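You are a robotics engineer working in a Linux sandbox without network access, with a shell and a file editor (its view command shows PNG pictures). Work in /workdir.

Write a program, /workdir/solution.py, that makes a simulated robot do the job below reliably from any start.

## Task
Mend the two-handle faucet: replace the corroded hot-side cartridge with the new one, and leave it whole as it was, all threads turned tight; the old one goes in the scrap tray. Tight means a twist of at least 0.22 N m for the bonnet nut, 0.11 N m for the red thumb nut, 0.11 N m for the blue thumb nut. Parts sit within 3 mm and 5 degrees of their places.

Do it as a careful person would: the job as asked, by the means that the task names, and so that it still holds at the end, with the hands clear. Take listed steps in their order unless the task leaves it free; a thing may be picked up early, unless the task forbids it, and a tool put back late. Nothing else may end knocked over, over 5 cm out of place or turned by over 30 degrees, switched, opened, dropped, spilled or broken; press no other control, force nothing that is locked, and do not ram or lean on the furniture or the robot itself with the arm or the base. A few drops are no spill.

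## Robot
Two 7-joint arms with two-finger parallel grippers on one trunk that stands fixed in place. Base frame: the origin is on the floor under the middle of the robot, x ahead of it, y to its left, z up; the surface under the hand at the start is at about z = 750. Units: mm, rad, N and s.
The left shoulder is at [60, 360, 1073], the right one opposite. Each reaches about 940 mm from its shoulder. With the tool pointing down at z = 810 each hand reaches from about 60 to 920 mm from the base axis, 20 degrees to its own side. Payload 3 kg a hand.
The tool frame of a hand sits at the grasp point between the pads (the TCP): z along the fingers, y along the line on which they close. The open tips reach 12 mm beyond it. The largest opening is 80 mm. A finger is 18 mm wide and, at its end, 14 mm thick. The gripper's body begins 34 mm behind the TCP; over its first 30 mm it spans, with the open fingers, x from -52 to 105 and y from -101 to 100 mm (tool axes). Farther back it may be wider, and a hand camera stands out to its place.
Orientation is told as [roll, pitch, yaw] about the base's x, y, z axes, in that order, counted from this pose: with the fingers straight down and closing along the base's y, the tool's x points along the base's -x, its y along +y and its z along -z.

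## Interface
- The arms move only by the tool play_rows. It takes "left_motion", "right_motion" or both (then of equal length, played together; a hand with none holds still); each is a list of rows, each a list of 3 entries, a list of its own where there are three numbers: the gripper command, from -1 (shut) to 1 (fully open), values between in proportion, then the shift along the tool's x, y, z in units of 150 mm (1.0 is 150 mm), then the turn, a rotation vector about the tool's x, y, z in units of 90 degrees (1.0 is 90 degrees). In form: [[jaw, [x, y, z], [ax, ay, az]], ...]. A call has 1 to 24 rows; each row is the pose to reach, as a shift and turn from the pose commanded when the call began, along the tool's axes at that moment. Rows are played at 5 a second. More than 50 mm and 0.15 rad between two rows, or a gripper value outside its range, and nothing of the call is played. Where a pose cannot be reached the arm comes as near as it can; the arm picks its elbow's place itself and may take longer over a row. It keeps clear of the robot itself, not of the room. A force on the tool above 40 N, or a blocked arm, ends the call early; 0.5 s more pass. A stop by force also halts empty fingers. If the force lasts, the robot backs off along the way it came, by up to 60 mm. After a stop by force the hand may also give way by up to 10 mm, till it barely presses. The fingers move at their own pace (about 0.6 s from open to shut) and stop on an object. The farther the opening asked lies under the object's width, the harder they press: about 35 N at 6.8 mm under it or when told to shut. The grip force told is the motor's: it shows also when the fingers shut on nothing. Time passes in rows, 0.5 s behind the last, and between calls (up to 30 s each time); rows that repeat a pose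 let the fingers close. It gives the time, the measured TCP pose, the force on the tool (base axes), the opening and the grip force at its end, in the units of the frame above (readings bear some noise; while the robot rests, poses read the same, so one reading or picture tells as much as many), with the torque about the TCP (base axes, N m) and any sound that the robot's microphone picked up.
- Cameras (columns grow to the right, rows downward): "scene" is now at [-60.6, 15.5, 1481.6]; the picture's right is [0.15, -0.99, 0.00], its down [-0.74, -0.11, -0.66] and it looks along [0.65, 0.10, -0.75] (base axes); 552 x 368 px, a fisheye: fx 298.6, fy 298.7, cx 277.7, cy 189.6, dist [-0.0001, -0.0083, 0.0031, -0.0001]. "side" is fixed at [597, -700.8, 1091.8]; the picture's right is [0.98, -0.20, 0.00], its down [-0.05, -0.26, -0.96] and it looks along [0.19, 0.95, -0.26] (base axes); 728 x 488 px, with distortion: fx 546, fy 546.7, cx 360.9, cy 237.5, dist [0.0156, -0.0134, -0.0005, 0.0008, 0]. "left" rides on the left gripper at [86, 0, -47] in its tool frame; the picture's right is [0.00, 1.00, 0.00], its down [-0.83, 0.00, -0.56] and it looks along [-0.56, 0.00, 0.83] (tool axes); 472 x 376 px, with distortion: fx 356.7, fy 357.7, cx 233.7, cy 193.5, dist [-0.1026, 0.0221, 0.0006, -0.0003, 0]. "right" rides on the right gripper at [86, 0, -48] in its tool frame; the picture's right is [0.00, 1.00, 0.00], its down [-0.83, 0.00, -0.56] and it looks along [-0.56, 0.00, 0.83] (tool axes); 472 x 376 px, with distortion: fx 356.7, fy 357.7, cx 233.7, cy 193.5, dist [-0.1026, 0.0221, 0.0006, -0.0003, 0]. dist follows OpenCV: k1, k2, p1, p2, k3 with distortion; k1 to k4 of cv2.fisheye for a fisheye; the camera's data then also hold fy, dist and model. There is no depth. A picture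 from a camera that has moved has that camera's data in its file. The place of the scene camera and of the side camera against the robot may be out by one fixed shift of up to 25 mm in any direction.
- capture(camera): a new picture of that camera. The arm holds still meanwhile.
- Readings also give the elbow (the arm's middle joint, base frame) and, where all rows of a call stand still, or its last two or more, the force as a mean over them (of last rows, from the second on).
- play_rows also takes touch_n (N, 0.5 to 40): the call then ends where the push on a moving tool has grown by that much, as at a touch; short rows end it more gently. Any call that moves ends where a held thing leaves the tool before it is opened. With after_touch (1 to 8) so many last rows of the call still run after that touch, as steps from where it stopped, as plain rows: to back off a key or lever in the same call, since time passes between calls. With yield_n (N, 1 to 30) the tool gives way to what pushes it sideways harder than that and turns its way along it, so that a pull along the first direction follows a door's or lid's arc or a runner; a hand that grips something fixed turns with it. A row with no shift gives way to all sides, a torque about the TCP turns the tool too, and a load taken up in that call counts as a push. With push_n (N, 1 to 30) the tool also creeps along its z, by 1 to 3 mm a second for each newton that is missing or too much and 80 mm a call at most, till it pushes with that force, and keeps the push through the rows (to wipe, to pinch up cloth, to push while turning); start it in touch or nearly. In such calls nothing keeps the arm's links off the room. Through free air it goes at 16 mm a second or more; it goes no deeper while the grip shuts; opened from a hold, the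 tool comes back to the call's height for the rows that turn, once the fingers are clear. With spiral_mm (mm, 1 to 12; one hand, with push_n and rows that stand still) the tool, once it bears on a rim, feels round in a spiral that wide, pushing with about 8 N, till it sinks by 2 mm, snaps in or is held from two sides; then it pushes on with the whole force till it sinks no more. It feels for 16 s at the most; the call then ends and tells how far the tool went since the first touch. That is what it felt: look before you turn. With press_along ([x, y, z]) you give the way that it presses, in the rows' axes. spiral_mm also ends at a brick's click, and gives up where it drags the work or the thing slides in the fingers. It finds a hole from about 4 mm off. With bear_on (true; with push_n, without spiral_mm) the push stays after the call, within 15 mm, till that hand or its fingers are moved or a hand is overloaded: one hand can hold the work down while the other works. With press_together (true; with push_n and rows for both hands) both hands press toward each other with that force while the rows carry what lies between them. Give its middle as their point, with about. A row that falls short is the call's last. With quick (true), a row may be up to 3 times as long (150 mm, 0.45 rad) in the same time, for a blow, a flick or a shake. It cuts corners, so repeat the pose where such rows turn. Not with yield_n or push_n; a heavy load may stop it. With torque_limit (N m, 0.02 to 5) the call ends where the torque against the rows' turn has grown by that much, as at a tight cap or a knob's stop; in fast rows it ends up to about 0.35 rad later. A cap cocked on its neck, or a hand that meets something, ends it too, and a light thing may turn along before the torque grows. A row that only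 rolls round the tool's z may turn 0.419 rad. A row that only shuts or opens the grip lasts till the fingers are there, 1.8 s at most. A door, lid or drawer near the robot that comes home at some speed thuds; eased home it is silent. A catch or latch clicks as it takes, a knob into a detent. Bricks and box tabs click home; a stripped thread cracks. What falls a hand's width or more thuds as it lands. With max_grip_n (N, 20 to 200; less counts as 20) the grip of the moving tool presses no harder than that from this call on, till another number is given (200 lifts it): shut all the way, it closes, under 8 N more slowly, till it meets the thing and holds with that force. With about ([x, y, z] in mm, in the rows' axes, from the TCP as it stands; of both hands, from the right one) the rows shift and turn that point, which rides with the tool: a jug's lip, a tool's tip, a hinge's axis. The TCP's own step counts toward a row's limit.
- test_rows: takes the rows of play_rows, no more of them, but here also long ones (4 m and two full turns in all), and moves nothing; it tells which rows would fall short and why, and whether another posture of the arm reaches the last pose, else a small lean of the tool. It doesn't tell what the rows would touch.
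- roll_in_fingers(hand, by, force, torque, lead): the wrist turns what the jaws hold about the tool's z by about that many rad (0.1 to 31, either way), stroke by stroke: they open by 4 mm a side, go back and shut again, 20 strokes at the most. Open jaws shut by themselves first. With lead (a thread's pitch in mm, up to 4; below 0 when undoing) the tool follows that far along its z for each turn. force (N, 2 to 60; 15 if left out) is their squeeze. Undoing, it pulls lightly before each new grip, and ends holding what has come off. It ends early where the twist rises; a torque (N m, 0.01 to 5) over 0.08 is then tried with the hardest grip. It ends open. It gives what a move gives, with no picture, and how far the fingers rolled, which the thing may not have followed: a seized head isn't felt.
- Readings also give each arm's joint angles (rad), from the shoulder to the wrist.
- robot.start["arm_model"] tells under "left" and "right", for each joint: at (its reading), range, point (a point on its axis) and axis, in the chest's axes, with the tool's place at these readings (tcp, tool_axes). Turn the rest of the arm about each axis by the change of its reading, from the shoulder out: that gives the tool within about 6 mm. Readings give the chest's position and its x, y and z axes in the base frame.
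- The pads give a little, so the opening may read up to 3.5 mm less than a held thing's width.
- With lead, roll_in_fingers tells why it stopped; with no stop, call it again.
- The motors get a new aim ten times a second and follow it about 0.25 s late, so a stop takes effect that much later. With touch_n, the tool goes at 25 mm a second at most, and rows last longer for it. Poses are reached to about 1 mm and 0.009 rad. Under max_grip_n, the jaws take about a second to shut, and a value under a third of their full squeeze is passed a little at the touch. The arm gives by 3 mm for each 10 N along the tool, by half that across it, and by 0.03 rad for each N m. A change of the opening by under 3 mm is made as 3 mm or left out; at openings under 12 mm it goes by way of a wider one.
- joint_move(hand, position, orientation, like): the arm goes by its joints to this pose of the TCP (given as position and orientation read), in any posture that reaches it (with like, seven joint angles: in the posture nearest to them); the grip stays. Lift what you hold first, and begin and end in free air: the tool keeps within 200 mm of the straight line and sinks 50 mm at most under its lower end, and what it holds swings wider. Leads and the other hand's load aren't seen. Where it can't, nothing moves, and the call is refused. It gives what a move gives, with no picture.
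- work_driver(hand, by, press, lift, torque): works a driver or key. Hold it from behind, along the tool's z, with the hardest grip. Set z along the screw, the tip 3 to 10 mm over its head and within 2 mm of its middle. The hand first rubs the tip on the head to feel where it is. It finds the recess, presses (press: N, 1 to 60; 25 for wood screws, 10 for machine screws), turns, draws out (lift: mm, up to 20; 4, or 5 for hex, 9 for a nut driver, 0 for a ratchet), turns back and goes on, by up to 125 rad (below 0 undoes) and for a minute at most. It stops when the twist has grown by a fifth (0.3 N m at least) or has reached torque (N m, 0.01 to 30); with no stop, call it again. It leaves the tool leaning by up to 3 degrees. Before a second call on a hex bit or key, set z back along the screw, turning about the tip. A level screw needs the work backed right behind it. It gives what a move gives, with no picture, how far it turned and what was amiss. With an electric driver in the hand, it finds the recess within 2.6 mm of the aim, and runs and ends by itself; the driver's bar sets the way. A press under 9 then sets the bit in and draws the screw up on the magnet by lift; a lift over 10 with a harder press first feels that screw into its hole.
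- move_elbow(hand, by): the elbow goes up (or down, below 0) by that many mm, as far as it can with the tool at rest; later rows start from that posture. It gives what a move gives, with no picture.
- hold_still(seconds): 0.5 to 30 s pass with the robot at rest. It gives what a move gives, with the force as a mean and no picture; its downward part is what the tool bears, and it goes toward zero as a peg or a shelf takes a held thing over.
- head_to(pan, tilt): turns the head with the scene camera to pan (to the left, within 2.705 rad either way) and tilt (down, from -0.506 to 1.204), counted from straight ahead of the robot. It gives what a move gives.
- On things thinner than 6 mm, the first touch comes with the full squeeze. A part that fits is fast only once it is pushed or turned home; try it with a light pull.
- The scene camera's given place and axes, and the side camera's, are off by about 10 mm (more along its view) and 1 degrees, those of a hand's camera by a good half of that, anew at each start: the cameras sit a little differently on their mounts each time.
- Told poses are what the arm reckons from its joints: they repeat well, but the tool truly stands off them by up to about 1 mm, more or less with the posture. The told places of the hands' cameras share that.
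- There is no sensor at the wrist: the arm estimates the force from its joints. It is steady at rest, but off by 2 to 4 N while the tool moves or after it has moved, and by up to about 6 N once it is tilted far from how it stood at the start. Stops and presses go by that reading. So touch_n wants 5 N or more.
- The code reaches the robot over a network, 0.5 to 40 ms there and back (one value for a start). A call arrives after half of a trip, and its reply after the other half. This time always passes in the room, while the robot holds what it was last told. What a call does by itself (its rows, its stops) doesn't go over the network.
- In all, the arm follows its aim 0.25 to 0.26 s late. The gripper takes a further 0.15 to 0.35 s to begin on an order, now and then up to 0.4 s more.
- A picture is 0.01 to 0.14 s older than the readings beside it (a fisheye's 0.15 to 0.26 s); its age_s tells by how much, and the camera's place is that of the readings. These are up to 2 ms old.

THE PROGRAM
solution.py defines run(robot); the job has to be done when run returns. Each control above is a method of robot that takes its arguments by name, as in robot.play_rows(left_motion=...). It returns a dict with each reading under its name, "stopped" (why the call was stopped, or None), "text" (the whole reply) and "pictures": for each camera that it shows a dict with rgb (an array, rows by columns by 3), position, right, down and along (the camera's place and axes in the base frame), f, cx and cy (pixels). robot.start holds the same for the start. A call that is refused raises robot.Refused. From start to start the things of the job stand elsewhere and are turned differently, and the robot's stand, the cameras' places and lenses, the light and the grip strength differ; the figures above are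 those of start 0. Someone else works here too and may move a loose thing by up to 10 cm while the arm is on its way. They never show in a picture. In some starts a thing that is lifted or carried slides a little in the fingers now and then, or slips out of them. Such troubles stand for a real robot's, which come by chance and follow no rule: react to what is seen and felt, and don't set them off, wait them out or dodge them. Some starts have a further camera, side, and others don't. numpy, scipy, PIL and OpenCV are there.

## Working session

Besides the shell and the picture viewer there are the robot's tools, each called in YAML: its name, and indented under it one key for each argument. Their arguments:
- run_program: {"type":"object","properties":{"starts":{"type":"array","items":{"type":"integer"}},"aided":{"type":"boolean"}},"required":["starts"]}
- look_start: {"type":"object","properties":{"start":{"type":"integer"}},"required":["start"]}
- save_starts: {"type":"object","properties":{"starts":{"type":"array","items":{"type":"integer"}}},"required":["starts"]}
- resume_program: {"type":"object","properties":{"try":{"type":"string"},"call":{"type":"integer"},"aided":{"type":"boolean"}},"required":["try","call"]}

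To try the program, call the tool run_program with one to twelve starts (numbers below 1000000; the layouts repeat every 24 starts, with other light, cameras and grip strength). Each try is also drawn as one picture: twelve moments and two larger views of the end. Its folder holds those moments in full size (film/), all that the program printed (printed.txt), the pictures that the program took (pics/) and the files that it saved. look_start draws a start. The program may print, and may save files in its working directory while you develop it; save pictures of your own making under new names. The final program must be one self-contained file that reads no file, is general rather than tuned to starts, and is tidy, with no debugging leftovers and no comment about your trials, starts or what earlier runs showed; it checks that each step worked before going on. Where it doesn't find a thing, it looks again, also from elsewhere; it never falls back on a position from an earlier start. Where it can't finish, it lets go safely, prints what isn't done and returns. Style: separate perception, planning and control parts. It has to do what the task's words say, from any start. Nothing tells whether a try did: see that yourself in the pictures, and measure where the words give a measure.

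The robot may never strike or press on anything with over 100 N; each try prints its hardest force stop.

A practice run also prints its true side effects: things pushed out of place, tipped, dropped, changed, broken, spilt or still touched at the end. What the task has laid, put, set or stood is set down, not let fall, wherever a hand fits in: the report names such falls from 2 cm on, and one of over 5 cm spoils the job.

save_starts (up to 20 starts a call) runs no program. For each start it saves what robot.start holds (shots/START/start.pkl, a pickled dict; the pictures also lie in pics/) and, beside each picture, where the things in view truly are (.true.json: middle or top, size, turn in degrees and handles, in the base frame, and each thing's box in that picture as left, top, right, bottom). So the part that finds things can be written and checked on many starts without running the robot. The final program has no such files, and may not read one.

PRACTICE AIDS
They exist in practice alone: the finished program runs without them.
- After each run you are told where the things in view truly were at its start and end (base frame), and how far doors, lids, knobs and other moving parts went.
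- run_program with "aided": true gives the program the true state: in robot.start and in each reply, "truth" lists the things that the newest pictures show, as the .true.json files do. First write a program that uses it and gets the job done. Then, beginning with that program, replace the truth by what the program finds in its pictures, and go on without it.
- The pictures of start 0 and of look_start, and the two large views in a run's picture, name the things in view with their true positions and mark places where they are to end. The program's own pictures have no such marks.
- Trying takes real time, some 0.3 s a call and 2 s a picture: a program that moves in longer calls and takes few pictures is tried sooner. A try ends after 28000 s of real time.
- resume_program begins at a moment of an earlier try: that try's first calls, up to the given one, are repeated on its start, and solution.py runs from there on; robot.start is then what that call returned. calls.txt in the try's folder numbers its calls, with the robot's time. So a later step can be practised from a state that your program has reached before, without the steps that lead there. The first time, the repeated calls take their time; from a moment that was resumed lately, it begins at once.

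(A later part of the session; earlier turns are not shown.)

```bash
cd /workdir; cat src/5_scout*; cat dev/hook.py; cat dev/lg.sh
```

```text
# ======================================================================================
# Looking about: perception with the arm's help
# ======================================================================================

ATTEMPTS = 6
FOUND, SURE = 0.45, 0.52            # the edge support of a shape that is found, and of one beyond doubt
VIEW_HEIGHT = FAUCET_HEIGHT + 27    # the hand's least height over the table for a picture


class Scout:
    """Takes an arm's camera to the things, and notes on the bench where they are."""

    def __init__(self, arm):
        self.arm, self.bench = arm, arm.bench
        self.calibrated = False

    # ---- views ----

    def view_of(self, target, yaw, tilt=0.0, higher=0.0):
        z = max(self.bench.table + VIEW_HEIGHT, target[2] + 65) + higher
        self.arm.travel(self.arm.drawn_in(viewpoint(target, yaw, tilt, z)))
        return self.arm.look()

    def views_around(self, place):
        """Wide views of the place and of what is around it."""
        for shift in ((0, 0, 0), (-90, 0, 0), (0, 100, 0), (0, -100, 0), (70, 0, 0)):
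            yield self.view_of(place + shift, self.arm.facing(place), higher=70)

    def views_from_all_sides(self, place, higher=0.0):
        return [self.view_of(place, self.arm.facing(place, roll), higher=higher) for roll in (90, 0, -90, -170)]

    def match(self, shape, guess, span, yaw, tilt=0.0):
        """The foot of an upright shape near the guess, and its support, from a view right over it."""
        return best_match(self.view_of(guess + shape.height * UP, yaw, tilt), shape, guess, span)

    # ---- calibration ----

    def calibrate(self, shape, foot, foot_height):
        """Calibrates the camera on an upright thing. `foot_height` is a function of its place."""
        arm, calibration = self.arm, Calibration(shape, foot)
        arm.set_opening(80)
        for roll, higher, aside in ((10, 52, 40), (10, 52, -40), (100, 52, 0), (100, 0, 0),
                                    (-80, 0, 0), (-80, 52, 0), (-170, 17, 0)):
            yaw = arm.facing(foot, roll)
            point = at_height(calibration.foot, self.bench.table + VIEW_HEIGHT + higher)
            arm.travel(Pose(point + aside * heading(yaw + 90), yaw))
            arm.mount = calibration.mount
            calibration.add(arm.look())
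        if len(calibration.sightings) < 6 or calibration.finish(foot_height(calibration.foot)) > 1.2:
            raise Trouble(f"the views of the {arm.side} camera disagree")
        arm.mount, self.calibrated = calibration.mount, True
        return calibration.foot

    def feel_top(self, foot):
        """The height of the red thumb nut's top, felt with the shut fingers."""
        arm, top = self.arm, self.bench.table + FAUCET_HEIGHT
        arm.set_opening(0)
        arm.travel(Pose(at_height(foot, top + 26), arm.pose.yaw))
        heights = []
        for _ in range(ATTEMPTS):
            if not arm.feel(top - 10):
                heights.append(arm.tcp[2] - SHUT_TIPS)
            arm.go(arm.pose.moved(6 * UP))
            if len(heights) > 1 and abs(heights[-1] - heights[-2]) < 0.7:
                arm.back_off()
                return np.mean(heights[-2:])
        raise Trouble("the top of the red thumb nut cannot be felt")

    # ---- the faucet and the vessels ----

    def find_faucet(self, first_pictures):
        """Finds the red thumb nut, calibrates the camera on it and feels how high it stands."""
        arm, bench = self.arm, self.bench

        def views():
            yield from (View(picture, np.zeros(6)) for picture in first_pictures)
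            for y in (200.0, 0.0, 400.0):
                arm.travel(Pose(np.array([520.0, y, bench.table + 330]), 0.0))
                yield arm.look()

        def nut_level(foot):
            bench.table = self.feel_top(foot) - FAUCET_HEIGHT
            return bench.table + RED_NUT.level

        for view in views():
            foot = spot_thumb_nut(view, RED_NUT, bench.table)
            if foot is not None:
                bench.hot = self.calibrate(RED_NUT.standing, foot, nut_level)
                return self.find_cold_side()
        raise Trouble("the red thumb nut is nowhere to be seen")

    def find_cold_side(self):
        bench = self.bench
        for view in self.views_around(bench.hot + 0.6 * HANDLES_APART * heading(-90)):
            blue = spot_thumb_nut(view, BLUE_NUT, bench.table)
            if blue is not None and abs(np.hypot(*(blue - bench.hot)[:2]) - HANDLES_APART) < 8:
                bench.cold = bench.hot + HANDLES_APART * heading(bearing(blue - bench.hot))
                return
        raise Trouble("the cold side is nowhere to be seen")

    def find_fitted(self, part, yaw, tilt):
        """Finds a side of the faucet anew, by its topmost part, from where the hand will work."""
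        bench = self.bench
        seat = bench.seat(part)
        wide = (best_match(view, part.fitted, seat, 120) for view in self.views_around(seat))
        for guess, support in chain([(seat, 1.0)], wide):
            if support > FOUND:
                foot, support = self.match(part.fitted, guess, 8, yaw, tilt)
            if support > FOUND:
                break
        else:
            raise Trouble(f"the {part.name} is not to be seen on the faucet")
        if part is BLUE_NUT:
            bench.cold = foot
        else:
            bench.hot = foot
            if np.linalg.norm(foot - seat) > 8:
                self.find_cold_side()

    def find_vessel(self, vessel, guess):
        """Notes where the vessel is, and gives the middle of its floor."""
        bench = self.bench
        for view in self.views_around(guess):
            middle, yaw, whole = spot_vessel(view, vessel, bench.table)
            if middle is not None and not whole:
                view = self.view_of(middle, self.arm.pose.yaw, higher=70)
                middle, yaw, whole = spot_vessel(view, vessel, bench.table)
            if whole:
                bench.vessels[vessel] = Block(middle, middle[2], 0, yaw, (vessel.side / 2,) * 2)
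                return middle
        raise Trouble(f"the {vessel.name} is nowhere to be seen")

    # ---- the loose parts ----

    def locate(self, part, yaw=None, tilt=0.0):
        """Finds a loose part anew: with one look if it stands where it stood, or else by a search."""
        bench, lie = self.bench, self.bench.lies[part]
        if part not in bench.astray and lie.stands:
            yaw = self.arm.facing(lie.middle) if yaw is None else yaw
            foot, support = self.match(part.standing, lie.foot, 15, yaw, tilt)
            if support > FOUND:
                bench.lies[part] = Lie.upright(part.shape, foot)
                return
        bench.astray.add(part)
        bench.lies[part] = bench.settled(self.search(part))
        bench.astray.remove(part)

    def search(self, part):
        """The lie of a part that may lie anyhow. It looks where the part was, then farther off."""
        bench, allowed = self.bench, partial(self.bench.could_lie, part)
        best = (None, FOUND)
        for place in bench.search_places(bench.lies[part].middle):
            lie, _ = best_lie(self.views_from_all_sides(place, higher=50), part, bench.patches(place), allowed)
            if lie:
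                floor = at_height(lie.middle, lie.points[:, 2].min())
                closer = best_lie(self.views_from_all_sides(lie.middle), part, [floor], allowed)
                best = max(best, closer, key=lambda pair: pair[1])
            if best[1] > SURE:
                break
        if not best[0]:
            raise Trouble(f"the {part.name} is nowhere to be seen")
        return best[0]

    def take_stock(self, part):
        """After a mishap with the part: looks whether it has fallen onto its place, and where the others are."""
        bench = self.bench
        if part in bench.astray:
            self.arm.set_opening(80)
            bench.slack[part] = part.thread
            if self.match(part.standing, bench.seat(part), 4, bench.work_yaw(part), part.tilt)[1] > SURE:
                bench.note_fitted(part)
            for other in [other for other in bench.lies if other is not part]:
                self.locate(other)


# ---------------- development hook ----------------
import pickle as _pk, time as _time, traceback as _tb, functools as _ft, json as _json
np.set_printoptions(precision=1, suppress=True, linewidth=200)
_S = dict(n=0, t=0.0, calls=0, truth={}, depth=0, job=None)
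_T0 = _time.time()
def _log(*a): print(f"{_S['t']:6.1f} #{_S['calls']}", *a, flush=True)
def _key(t): return t['name'] + ('' if t['name'] not in ('trim cover', 'faucet handle') else '*' if _cold(t) else '')
def _cold(t):
    b = _S['truth'].get('blue thumb nut')
    return b is not None and np.hypot(t['centre'][0] - b[0], t['centre'][1] - b[1]) < 8
_WATCH = ('two-handle', 'new cart', 'corroded', 'trim', 'faucet handle', 'bonnet', 'red th', 'blue th', 'scrap', 'spares')
def _truth(r, quiet=False):
    out = []
    for t in sorted(r.get('truth') or [], key=lambda t: not t['name'].startswith('blue')):
        if t['name'].startswith(_WATCH) and 'centre' in t:
            v = (*t['centre'], t['yaw'], t.get('tilt') or 0); k = _key(t); o = _S['truth'].get(k)
            if o is None or max(abs(a - b) for a, b in zip(o, v)) >= 2:
                _S['truth'][k] = v; out.append(f"{k[:9]}({v[0]:.0f},{v[1]:.0f},{v[2]:.0f} y{v[3]:.0f} t{v[4]:.0f})")
    if out and not quiet: _log('   T', ' '.join(out))
class _Robot:
    def __init__(s, r): s._r = r; s.start = r.start; s.Refused = r.Refused; _truth(r.start)
    def __getattr__(s, name):
        f = getattr(s._r, name)
        def g(**k):
            r = f(**k); _S['calls'] += 1; _S['t'] = r.get('clock', _S['t']); _S['last'] = r if 'clock' in r and name != 'test_rows' else _S.get('last', r)
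            ex = [l[:260] for l in r['text'].split('\n') if l and not l.startswith(('left_', 'right_', 'chest', 'head', 'clock', 'stops so far'))
                  and 'as much as was asked' not in l and 'joints allow' not in l and name not in ('capture', 'test_rows')]
            if ex: _log('   !', name, *ex)
            if name == 'capture':
                _S['n'] += 1; j = _S['job']; a = (j.left if k['camera'] == 'left' else j.right).arm
                _pk.dump(dict(pic=r['pictures'][k['camera']], mount=a.mount, tcp=a.tcp, axes=a.axes, gap=a.gap, held=a.held and a.held.part.name, truth=r.get('truth'), t=_S['t']), open(f"p{_S['n']:03d}.pkl", 'wb'))
                _truth(r)
            elif _S['job'] and (_S['job'].left.arm.held or _S['job'].right.arm.held) and not _S.get('hush'): _truth(r)
            return r
        return g
def _fmt(x):
    if isinstance(x, (Part, Vessel)): return x.name
    if isinstance(x, Arm): return x.side[0].upper()
    if isinstance(x, (Fitter, Scout)): return x.arm.side[0].upper()
    if isinstance(x, Shape): return f"S{len(x.pieces)}{x.colour}"
    if isinstance(x, Lie): return f"Lie{x.middle}l{x.lean:.0f}b{bearing(x.axis):.0f}"
    if isinstance(x, Grasp): return f"G({x.part.name},{_fmt(x.pose)},w{x.width:.0f}/{x.opening:.0f})"
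    if isinstance(x, (float, np.floating)): return f"{x:.2f}"
    if isinstance(x, tuple): return '(' + ','.join(map(_fmt, x)) + ')'
    if isinstance(x, Pose): return f"P{x.point}y{x.yaw:.0f}t{x.tilt:.0f}"
    if isinstance(x, (View, Calibration, Job, list, partial)) or hasattr(x, '__next__'): return ''
    return str(x)
def _trace(owner, name, extra=None, hush=False):
    f = getattr(owner, name) if not isinstance(owner, dict) else owner[name]
    @_ft.wraps(f)
    def g(*a, **k):
        old = _S.get('hush'); _S['hush'] = old or hush
        try: r = f(*a, **k)
        except Trouble as e: _log('  X', name, type(e).__name__, e); raise
        finally: _S['hush'] = old
        _log('  ', name, ' '.join(map(_fmt, a)), '->', _fmt(r), extra(*a) if extra else '')
        if hush: _truth(_S['last'])
        return r
    if isinstance(owner, dict): owner[name] = g
    else: setattr(owner, name, g)
def _st(a):
    r = _S['last']; return f"pt={a.point} e={a.point-a.pose.point} gap={a.gap} F={np.array(r.get(a.side+'_ft_force', 0))}"
_trace(globals(), 'best_match', lambda *a: f"p{_S['n']}")
_trace(globals(), 'best_lie', lambda *a: f"p{_S['n']}")
_trace(globals(), 'spot_vessel')
_trace(Calibration, 'finish', lambda c, z: f"mount={c.mount[:3]} {np.degrees(c.mount[3:])} foot={c.foot}")
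for _n in ('sink', 'pulls_free', 'spiral_in', 'stroke'): _trace(Arm, _n, lambda a, *r: _st(a), hush=True)
for _n in ('close_on', 'insert'): _trace(Fitter, _n, lambda f, *r: _st(f.arm) + f" off={np.array(f.arm.pose.offset)}")
_trace(Fitter, 'set_down', lambda f, *r: _fmt(f.arm.pose))
_trace(Scout, 'feel_top')
_trace(Scout, 'search')
_steps = Job.steps
def _logged_steps(self):
    _S['job'] = self
    def wrap(n, f):
        def g(): _log('STEP', n, f"rt={_time.time()-_T0:.0f}"); f()
        return g
    return [(n, wrap(n, f)) for n, f in _steps(self)]
Job.steps = _logged_steps
_run = run
def run(robot):
    try: _run(_Robot(robot))
    except Exception: _tb.print_exc(); print(_tb.format_exc())
    _log('END', f"rt={_time.time()-_T0:.0f}"); print(' ' * 2500)
# usage: lg.sh run start  -> filtered log
sed -E 's/ ?(left|right) joints allow a turn[^]]*\]//' /workdir/runs/$1_start$2/printed.txt | grep -vE '^ *$|! play_rows *$|^ +(File|~|job|self|arm|try|raise)|Traceback' | sed -E 's/ +/ /g' | cut -c1-${3:-200}
```

```bash
cd /workdir; cat src/2_perception*; cat dev/mock.py
```

```text
# ======================================================================================
# Perception
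# ======================================================================================

PATCH = 50.0
COLOURS = {
    "": lambda r, g, b, mid: r > 0,
    "red": lambda r, g, b, mid: (r > 1.8 * g) & (r > 1.8 * b) & (g < 1.3 * b),
    "blue": lambda r, g, b, mid: (b > 1.35 * r) & (b > 1.1 * g),
    "green": lambda r, g, b, mid: (g > 1.15 * r) & (g > b),
    "brass": lambda r, g, b, mid: (g > 1.5 * b) & (r < 1.6 * g) & (r > 0.9 * g),
    "white": lambda r, g, b, mid: (r < 1.3 * b) & (b < 1.2 * r) & (g > 1.15 * mid),
}


class View:
    """A picture of a hand camera. `mount` is the camera's error: a shift and a turn (rad)."""

    def __init__(self, picture, mount):
        self.picture = picture
        self.focal = np.array([picture["f"], picture.get("fy", picture["f"])])
        self.middle = np.array([picture["cx"], picture["cy"]])
        self.dist = np.asarray(picture.get("dist", np.zeros(5)), float)
        self.set_mount(mount)

        self.rgb = cv2.GaussianBlur(picture["rgb"].astype(np.float32), (0, 0), 0.8)
        red, green, blue = np.moveaxis(self.rgb, 2, 0)
        mid = float(np.median(green))
        self.tones = np.dstack([(red + green + blue) / 6, red - green, green - blue])
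        soft = cv2.GaussianBlur(self.tones, (0, 0), 0.9)
        du, dv = (cv2.Sobel(soft, cv2.CV_32F, *order) / 8 for order in ((1, 0), (0, 1)))
        self.edges = np.dstack([(du * du).sum(2), (du * dv).sum(2), (dv * dv).sum(2)])
        self.broad_edges = cv2.GaussianBlur(self.edges, (0, 0), 1.6)
        self.grain = 3 * float(np.median(self.edges[..., 0] + self.edges[..., 2]))
        self.masks = {colour: test(red + 3, green + 3, blue + 3, mid) for colour, test in COLOURS.items()}

    def set_mount(self, mount):
        told = np.column_stack([self.picture[axis] for axis in ("right", "down", "along")])
        self.place = self.picture["position"] + told @ mount[:3]
        self.axes = told @ Rotation.from_rotvec(mount[3:]).as_matrix()

    def project(self, points):
        local = (points - self.place) @ self.axes
        x, y = np.moveaxis(local[..., :2] / np.maximum(local[..., 2:], 1.0), -1, 0)
        k1, k2, p1, p2, k3 = self.dist
        rr = np.minimum(x * x + y * y, 1.5)
        gain = 1 + rr * (k1 + rr * (k2 + rr * k3))
        u = x * gain + 2 * p1 * x * y + p2 * (rr + 2 * x * x)
        v = y * gain + p1 * (rr + 2 * y * y) + 2 * p2 * x * y
        return np.stack([u, v], -1) * self.focal + self.middle

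    def on_level(self, pixels, z):
        """Where the rays through the pixels meet the level plane at height z."""
        flat = (np.reshape(pixels, (-1, 1, 2)) - self.middle) / self.focal
        flat = cv2.undistortPoints(flat, np.eye(3), self.dist)[:, 0]
        rays = np.column_stack([flat, np.ones(len(flat))]) @ self.axes.T
        return self.place + rays * ((z - self.place[2]) / np.minimum(rays[:, 2], -1e-3))[:, None]

    def shows(self, pixels):
        rows, columns = self.rgb.shape[:2]
        return np.all((pixels >= 2) & (pixels < (columns - 3, rows - 3)), axis=-1)


def sample(image, pixels):
    u, v = np.moveaxis(pixels.astype(np.float32), -1, 0)
    return cv2.remap(image, u, v, cv2.INTER_LINEAR, borderMode=cv2.BORDER_REPLICATE)


def outline(view, shape, foot, turn=np.eye(3), spacing=2.0):
    """Points (from the foot) on the shape's visible edges, and the edges' normals in the picture."""
    from_below = (view.place - foot) @ turn[:, 2] < shape.height / 2
    points, normals, nearer = [], [], []
    for piece in shape.underside if from_below else shape.pieces:
        corners = np.vstack([ring(*level) for level in piece]) @ turn.T
        pixels = view.project(foot + corners)
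        hull = cv2.convexHull(pixels.astype(np.float32), returnPoints=False)[:, 0]
        hull = np.append(hull, hull[0])
        run = np.append(0, np.cumsum(np.linalg.norm(np.diff(pixels[hull], axis=0), axis=1)))
        marks = np.linspace(0, run[-1], int(np.clip(run[-1] / spacing, 12, 400)), endpoint=False)
        own = np.column_stack([np.interp(marks, run, corners[hull, k]) for k in range(3)])
        line = view.project(foot + own)
        along = np.roll(line, -1, 0) - np.roll(line, 1, 0)
        outward = along[:, ::-1] * (1, -1) / (np.hypot(*along.T)[:, None] + 1e-6)
        free = np.ones(len(line), bool)
        for other, out in nearer:
            free &= (line @ out.T - np.sum(other * out, axis=1)).max(1) > 1
        points.append(own[free])
        normals.append(outward[free])
        nearer.append((line, outward))
    return np.vstack(points), np.vstack(normals)


def edge_support(view, points, normals, feet, broad=False):
    """For each foot, the share of the outline that lies along edges of the picture."""
    pixels = view.project(feet[:, None] + points)
    uu, uv, vv = np.moveaxis(sample(view.broad_edges if broad else view.edges, pixels), -1, 0)
    nu, nv = normals.T
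    across = uu * nu * nu + 2 * uv * nu * nv + vv * nv * nv
    along = uu + vv - across
    return np.mean(view.shows(pixels) * across / (across + 4 * along + view.grain), axis=1)


def colour_share(view, shape, foot, turn=np.eye(3)):
    """The share of the shape's image that has the shape's colour."""
    inside = np.zeros(view.rgb.shape[:2], np.uint8)
    for piece in shape.pieces:
        pixels = view.project(foot + np.vstack([ring(*level, 24) for level in piece]) @ turn.T)
        cv2.fillConvexPoly(inside, cv2.convexHull(np.round(pixels).astype(np.int32)), 1)
    return float(view.masks[shape.colour][inside > 0].mean()) if inside.any() else 0.0


def edge_errors(view, shape, foot, reach, turn=np.eye(3)):
    """Pairs the outline with the edges within `reach` pixels; gives their distances for any pose."""
    points, normals = outline(view, shape, foot, turn)
    pixels = view.project(foot + points)
    steps = np.arange(-reach - 0.5, reach + 0.75, 0.25)
    tones = sample(view.tones, pixels[:, None] + steps[:, None] * normals[:, None])
    slope = np.linalg.norm(tones[:, 4:] - tones[:, :-4], axis=2)
    peak = slope.max(1)
    crest = np.maximum(slope - 0.7 * peak[:, None], 0) + 1e-9
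    edges = pixels + (crest @ steps[2:-2] / crest.sum(1))[:, None] * normals
    weight = view.shows(pixels) * peak ** 2 / (peak ** 2 + 4 * view.grain)
    return lambda foot, new_turn=turn: weight * np.sum(
        (view.project(foot + points @ turn @ new_turn.T) - edges) * normals, axis=1)


def refine(view, shape, foot):
    for reach in (3, 2):
        errors = edge_errors(view, shape, foot, reach)
        xy = least_squares(lambda xy: np.append(errors(np.append(xy, foot[2])), 0.1 * (xy - foot[:2])),
                           foot[:2], loss="soft_l1", f_scale=0.5).x
        foot = np.append(xy, foot[2])
    return foot


def best_match(view, shape, guess, span):
    """The best place within `span` of the guess for the shape's foot, and its edge support."""
    tiles = int(np.ceil(span / 20))
    half = span / tiles
    middles = (np.arange(tiles) * 2 + 1) * half - span
    candidates = []
    for middle in (guess + (x, y, 0) for x in middles for y in middles):
        corners = middle + shape.height / 2 * UP + ring(1.4 * half, 0.0, 8)
        if not view.shows(view.project(np.vstack([corners, corners.mean(0)]))).any():
            continue
        step = 1.5 * np.linalg.norm(middle + shape.height * UP - view.place) / view.focal[0]
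        offsets = np.linspace(-half, half, int(2 * half / step) + 2)
        feet = middle + np.array([(x, y, 0) for x in offsets for y in offsets])
        support = edge_support(view, *outline(view, shape, middle, spacing=4.0), feet)
        candidates.append((support.max(), feet[support.argmax()]))
    best = (guess, 0.0)
    for _, foot in sorted(candidates, key=lambda candidate: -candidate[0])[:8]:
        if colour_share(view, shape, foot) > 0.2:
            foot = refine(view, shape, foot)
            support = edge_support(view, *outline(view, shape, foot), foot[None])[0]
            best = max(best, (foot, support), key=lambda match: match[1])
    return best


def shifted_supports(view, lie, shifts):
    """A coarse edge support for the lie, at each of these shifts."""
    edges = outline(view, lie.shape, lie.foot, lie.turn, spacing=4.0)
    return edge_support(view, *edges, lie.foot + shifts, broad=True)


def lie_support(views, lie):
    colour = np.mean([colour_share(view, lie.shape, lie.foot, lie.turn) for view in views])
    edges = [edge_support(view, *outline(view, lie.shape, lie.foot, lie.turn), lie.foot[None]) for view in views]
    return min(colour / 0.3, 1) * float(np.mean(edges))


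def refine_lie(views, lie):
    for reach in (5, 3, 2):
        errors = [edge_errors(view, lie.shape, lie.foot, reach, lie.turn) for view in views]

        def residuals(change):
            new = lie.changed(change)
            return np.concatenate([change * (0.1, 0.1, 0.1, 2, 2), *(error(new.foot, new.turn) for error in errors)])

        lie = lie.changed(least_squares(residuals, np.zeros(5), loss="soft_l1", f_scale=0.5,
                                        x_scale=(1, 1, 1, 0.05, 0.05), max_nfev=8).x)
    return lie


def spread(rated, most, apart=15.0):
    """The best of the rated lies, with no more than a few at any one place."""
    lies = []
    for _, lie in sorted(rated, key=lambda pair: -pair[0]):
        if sum(np.linalg.norm(lie.middle - other.middle) < apart for other in lies) < 6:
            lies.append(lie)
        if len(lies) == most:
            break
    return lies


def rough_lies(view, part, floors):
    """The lies that one view suggests for the part on square patches of floor (their middles)."""
    leans = (0, 25, 50, 75, 99) if part.slender else (0, 30, 90, 148, 180)
    turns = [leaning(lean, yaw) for lean in leans
             for yaw in np.linspace(0, 360, 1 + int(24 * np.sin(np.radians(lean))), endpoint=False)]
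    offsets = np.linspace(-PATCH / 2, PATCH / 2, 20)
    shifts = np.array([(x, y, 0) for x in offsets for y in offsets])
    coloured = cv2.blur(np.float32(view.masks[part.shape.colour]), (21, 21))
    rated = []
    for floor in floors:
        pixels = view.project(floor + shifts + part.shape.radius * UP)
        likely = shifts[view.shows(pixels) & (sample(coloured, pixels[None])[0] > 0.08)]
        for turn in turns if len(likely) else ():
            lie = Lie(part.shape, floor + part.shape.depth(turn[:, 2]) * UP, turn)
            support = shifted_supports(view, lie, likely)
            rated.append((support.max(), lie.moved(likely[support.argmax()])))
    return spread(rated, 60)


def best_lie(views, part, floors, allowed):
    """The allowed lie near these patches of floor that fits best in all the views, and its support."""
    rated = []
    for view in views:
        for lie in rough_lies(view, part, floors):
            ray = (lie.middle - view.place) / np.linalg.norm(lie.middle - view.place)
            shifts = np.arange(-70, 45, 1.5)[:, None] * ray
            support = sum(shifted_supports(other, lie, shifts) for other in views)
            rated.append((support.max(), lie.moved(shifts[support.argmax()])))
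    best = (None, 0.0)
    for lie in spread([pair for pair in rated if allowed(pair[1])], 18):
        lie = refine_lie(views, lie)
        flipped = refine_lie(views, lie.changed(np.array([0, 0, 0, np.pi, 0])))
        for lie in filter(allowed, (lie, flipped)):
            best = max(best, (lie, lie_support(views, lie)), key=lambda pair: pair[1])
    return best


def blobs(view, colour):
    """The convex outlines of the patches that have this colour, the largest first."""
    mask = cv2.morphologyEx(view.masks[colour].astype(np.uint8), cv2.MORPH_OPEN, np.ones((3, 3)))
    contours = cv2.findContours(mask, cv2.RETR_EXTERNAL, cv2.CHAIN_APPROX_SIMPLE)[0]
    hulls = sorted(map(cv2.convexHull, contours), key=cv2.contourArea, reverse=True)
    return [hull[:, 0].astype(np.float32) for hull in hulls if cv2.contourArea(hull) > 30]


def spot_thumb_nut(view, nut, table):
    """The foot of a thumb nut that sits on a handle anywhere in the view, or None."""
    rise = nut.level - HANDLE.level
    cap = tuple(tuple((r, z + rise) for r, z in piece) for piece in nut.fitted.pieces)
    capped_handle = Shape(cap + HANDLE.shape.pieces[-1:])
    found = [(None, 0.55)]
    for hull in blobs(view, nut.shape.colour):
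        centre = view.on_level(cv2.minEnclosingCircle(hull)[0], table + nut.level + 8)[0]
        area = cv2.contourArea(hull) * (np.linalg.norm(centre - view.place) / view.focal[0]) ** 2
        if 100 < area < 1000:
            foot, _ = best_match(view, nut.fitted, centre - 8 * UP, 8)
            found.append((foot, best_match(view, capped_handle, foot - rise * UP, 3)[1]))
    return max(found, key=lambda match: match[1])[0]


def spot_vessel(view, vessel, table):
    """The middle of the vessel's floor (or None), its yaw, and whether all of it is in view."""
    for hull in blobs(view, vessel.colour):
        rim = view.on_level(hull, table + vessel.rim)[:, :2].astype(np.float32)
        middle, sides, yaw = cv2.minAreaRect(rim)
        if min(sides) > 0.4 * vessel.side and 0.7 * vessel.side < max(sides) < 1.4 * vessel.side:
            whole = min(sides) > 0.9 * vessel.side and max(sides) < 1.25 * vessel.side
            return np.append(middle, table + vessel.floor), yaw, whole
    return None, 0.0, False


class Calibration:
    """Finds the error of a hand camera's mount, and an upright thing's foot, from several views."""
    MOUNT_SPREAD = np.array([6.0, 6.0, 6.0, 0.01, 0.01, 0.01])

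    def __init__(self, shape, foot):
        self.shape, self.foot, self.mount = shape, foot, np.zeros(6)
        self.sightings = []

    def add(self, view):
        """Looks for the thing in a further view, and takes the view in if it is there."""
        foot, support = best_match(view, self.shape, self.foot, 30 if len(self.sightings) < 3 else 10)
        if support < 0.3:
            return False
        middle = self.shape.height / 2 * UP
        self.sightings.append((view, view.project(foot + middle)))
        self._solve(lambda foot: [2 * (view.project(foot + middle) - pixel) for view, pixel in self.sightings])
        return True

    def finish(self, foot_height):
        """Fits the outline in all views, the foot's height being known. Gives the misfit in pixels."""
        rise = foot_height - self.foot[2]
        self.foot = self.foot + rise * UP
        told = self.sightings[0][0].axes
        self.mount = self.mount + np.append(rise * UP @ told, np.zeros(3))
        for reach in (4, 3, 2):
            for view, _ in self.sightings:
                view.set_mount(self.mount)
            errors = [edge_errors(view, self.shape, self.foot, reach) for view, _ in self.sightings]
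            self._solve(lambda foot: [0.5 * error(foot) for error in errors])
        return np.median([np.median(np.abs(error(self.foot))) for error in errors])

    def _solve(self, errors):
        def residuals(x):
            for view, _ in self.sightings:
                view.set_mount(x[:6])
            return np.concatenate([x[:6] / self.MOUNT_SPREAD, *errors(np.append(x[6:], self.foot[2]))])

        x = least_squares(residuals, np.append(self.mount, self.foot[:2]), loss="soft_l1",
                          x_scale=np.append(self.MOUNT_SPREAD, (5.0, 5.0))).x
        residuals(x)
        self.mount, self.foot = x[:6], np.append(x[6:], self.foot[2])
"""Offline dry run: checks rows and code paths with fake perception."""
import sys, glob, time
exec(''.join(open(f).read() for f in sorted(glob.glob('/workdir/src/[1-9]_*.py'))))
np.set_printoptions(precision=1, suppress=True)
seed=int(sys.argv[1]); P_DROP=float(sys.argv[2]); rng=np.random.default_rng(seed)
YH=[162,62,112,212,262][seed%5]
D=np.diag([-1.,1,-1])
class Rob:
    class Refused(Exception): pass
    def __init__(s):
        s.p={'left':np.array([540.,258,1113]),'right':np.array([526.,-178,1133])}; s.R={k:D.copy() for k in s.p}; s.gap={k:80. for k in s.p}; s.t=0; s.calls=0
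        s.start=s.rep(); s.start['pictures']={'left':None,'right':None}
    def rep(s,st=None):
        r=dict(stopped=st,text='')
        for k in s.p:
            r[k+'_position']=s.p[k].copy(); r[k+'_orientation']=Rotation.from_matrix(s.R[k]@D).as_euler('xyz'); r[k+'_finger_gap']=s.gap[k]
        return r
    def capture(s,camera): s.calls+=1; return dict(pictures={camera:None})
    def test_rows(s,**k):
        (n,rows),=k.items(); assert len(rows)<=24,len(rows)
        return dict(text='every row is in reach')
    def play_rows(s,**k):
        side='left' if 'left_motion' in k else 'right'; rows=k[side+'_motion']; assert 1<=len(rows)<=24
        p0,R0=s.p[side],s.R[side]; pp,Rp=p0,R0; s.calls+=1; s.t+=0.5+0.2*len(rows)
        arm=getattr(JOB,side).arm
        for jaw,sh,ro in rows:
            p=p0+R0@np.array(sh)*150; R=R0@Rotation.from_rotvec(np.array(ro)*np.pi/2).as_matrix()
            d=Rotation.from_matrix(Rp.T@R).as_rotvec(); a=np.linalg.norm(d)
            assert np.linalg.norm(p-pp)<50,('far',np.linalg.norm(p-pp))
            assert a<0.15 or (a<0.419 and np.hypot(*d[:2])<0.01 and np.linalg.norm(p-pp)<3),('turn',d,p-pp)
            pp,Rp=p,R
        s.p[side],s.R[side]=pp,Rp
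        if jaw>-1: s.gap[side]=(jaw+1)*40
        if arm.held and not JOB.bench.on_faucet(arm.held.part) and 'touch_n' not in k and len(rows)>3 and rng.random()<P_DROP:
            part=arm.held.part; s.gap[side]=0
            lean=rng.choice([0,99] if part.slender else [0,90,180]); turn=leaning(lean,rng.uniform(0,360)) if lean else np.eye(3)
            b=JOB.bench
            while True:
                f=b.floor_under(pp+np.append(rng.normal(0,40,2),0)); lie=Lie(part.shape,f+part.shape.depth(turn[:,2])*UP,turn)
                if b.rise(lie.points+UP,0)<0 and f[0]>545: break
            TRUE[part]=lie; print('   drop',part.name,lie.middle,lean,round(bearing(lie.axis)))
            return s.rep('the held thing left the tool')
        return s.rep()
TRUE={}
View=lambda *a:None
def best_match(view,shape,guess,span): return guess,(0.1 if span==4 else 0.9)
def spot_thumb_nut(view,nut,table): return np.array([773.,YH-204*(nut is BLUE_NUT),866])
def spot_vessel(view,v,table): return (np.array([773.,YH+134,754]) if v is DISH else np.array([740.,YH-342,754])),0.0,True
def best_lie(views,part,floors,allowed):
    lie=TRUE[part]; assert allowed(lie) or print('not allowed') is None; return lie,0.8
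Calibration.add=lambda s,v:s.sightings.append(v); Calibration.finish=lambda s,z:0.3
Scout.feel_top=lambda s,f:883.0
def sink(s,z,beyond=0): s.feel(z); return 0.0
Arm.sink=sink
_grip=Arm.grip
def grip(s,g,force=20): s.robot.gap[s.side]=g.width; _grip(s,g,force)
Arm.grip=grip
_stroke=Arm.stroke
def stroke(s,yaw,pitch):
    if yaw<s.pose.yaw and s.bench.slack[s.held.part]<=1e-9: return False
    return _stroke(s,yaw,pitch)
Arm.stroke=stroke
_note=Bench.note_set_down
def note(b,part,lie,doubtful):
    l=lie.lean; lean=0 if l<30 else 180 if l>150 else 99 if part.slender else 90
    turn=leaning(lean,bearing(lie.axis)) if lean else np.eye(3)
    TRUE[part]=Lie(part.shape,b.floor_under(lie.middle)+part.shape.depth(turn[:,2])*UP,turn)
    a=JOB.left.arm if JOB.left.arm.held else JOB.right.arm
    print('  set',part.name,lie.middle,f'lean {l:.0f} yaw {a.pose.yaw:.0f} tilt {a.held.pose.tilt:.0f}->{a.pose.tilt:.0f}'); _note(b,part,lie,doubtful)
Bench.note_set_down=note
_init=Job.__init__
def init(s,r):
    global JOB; JOB=s; _init(s,r)
Job.__init__=init
r=Rob(); t0=time.process_time(); run(r); print('sim',round(r.t),'calls',r.calls,'cpu',round(time.process_time()-t0))
```

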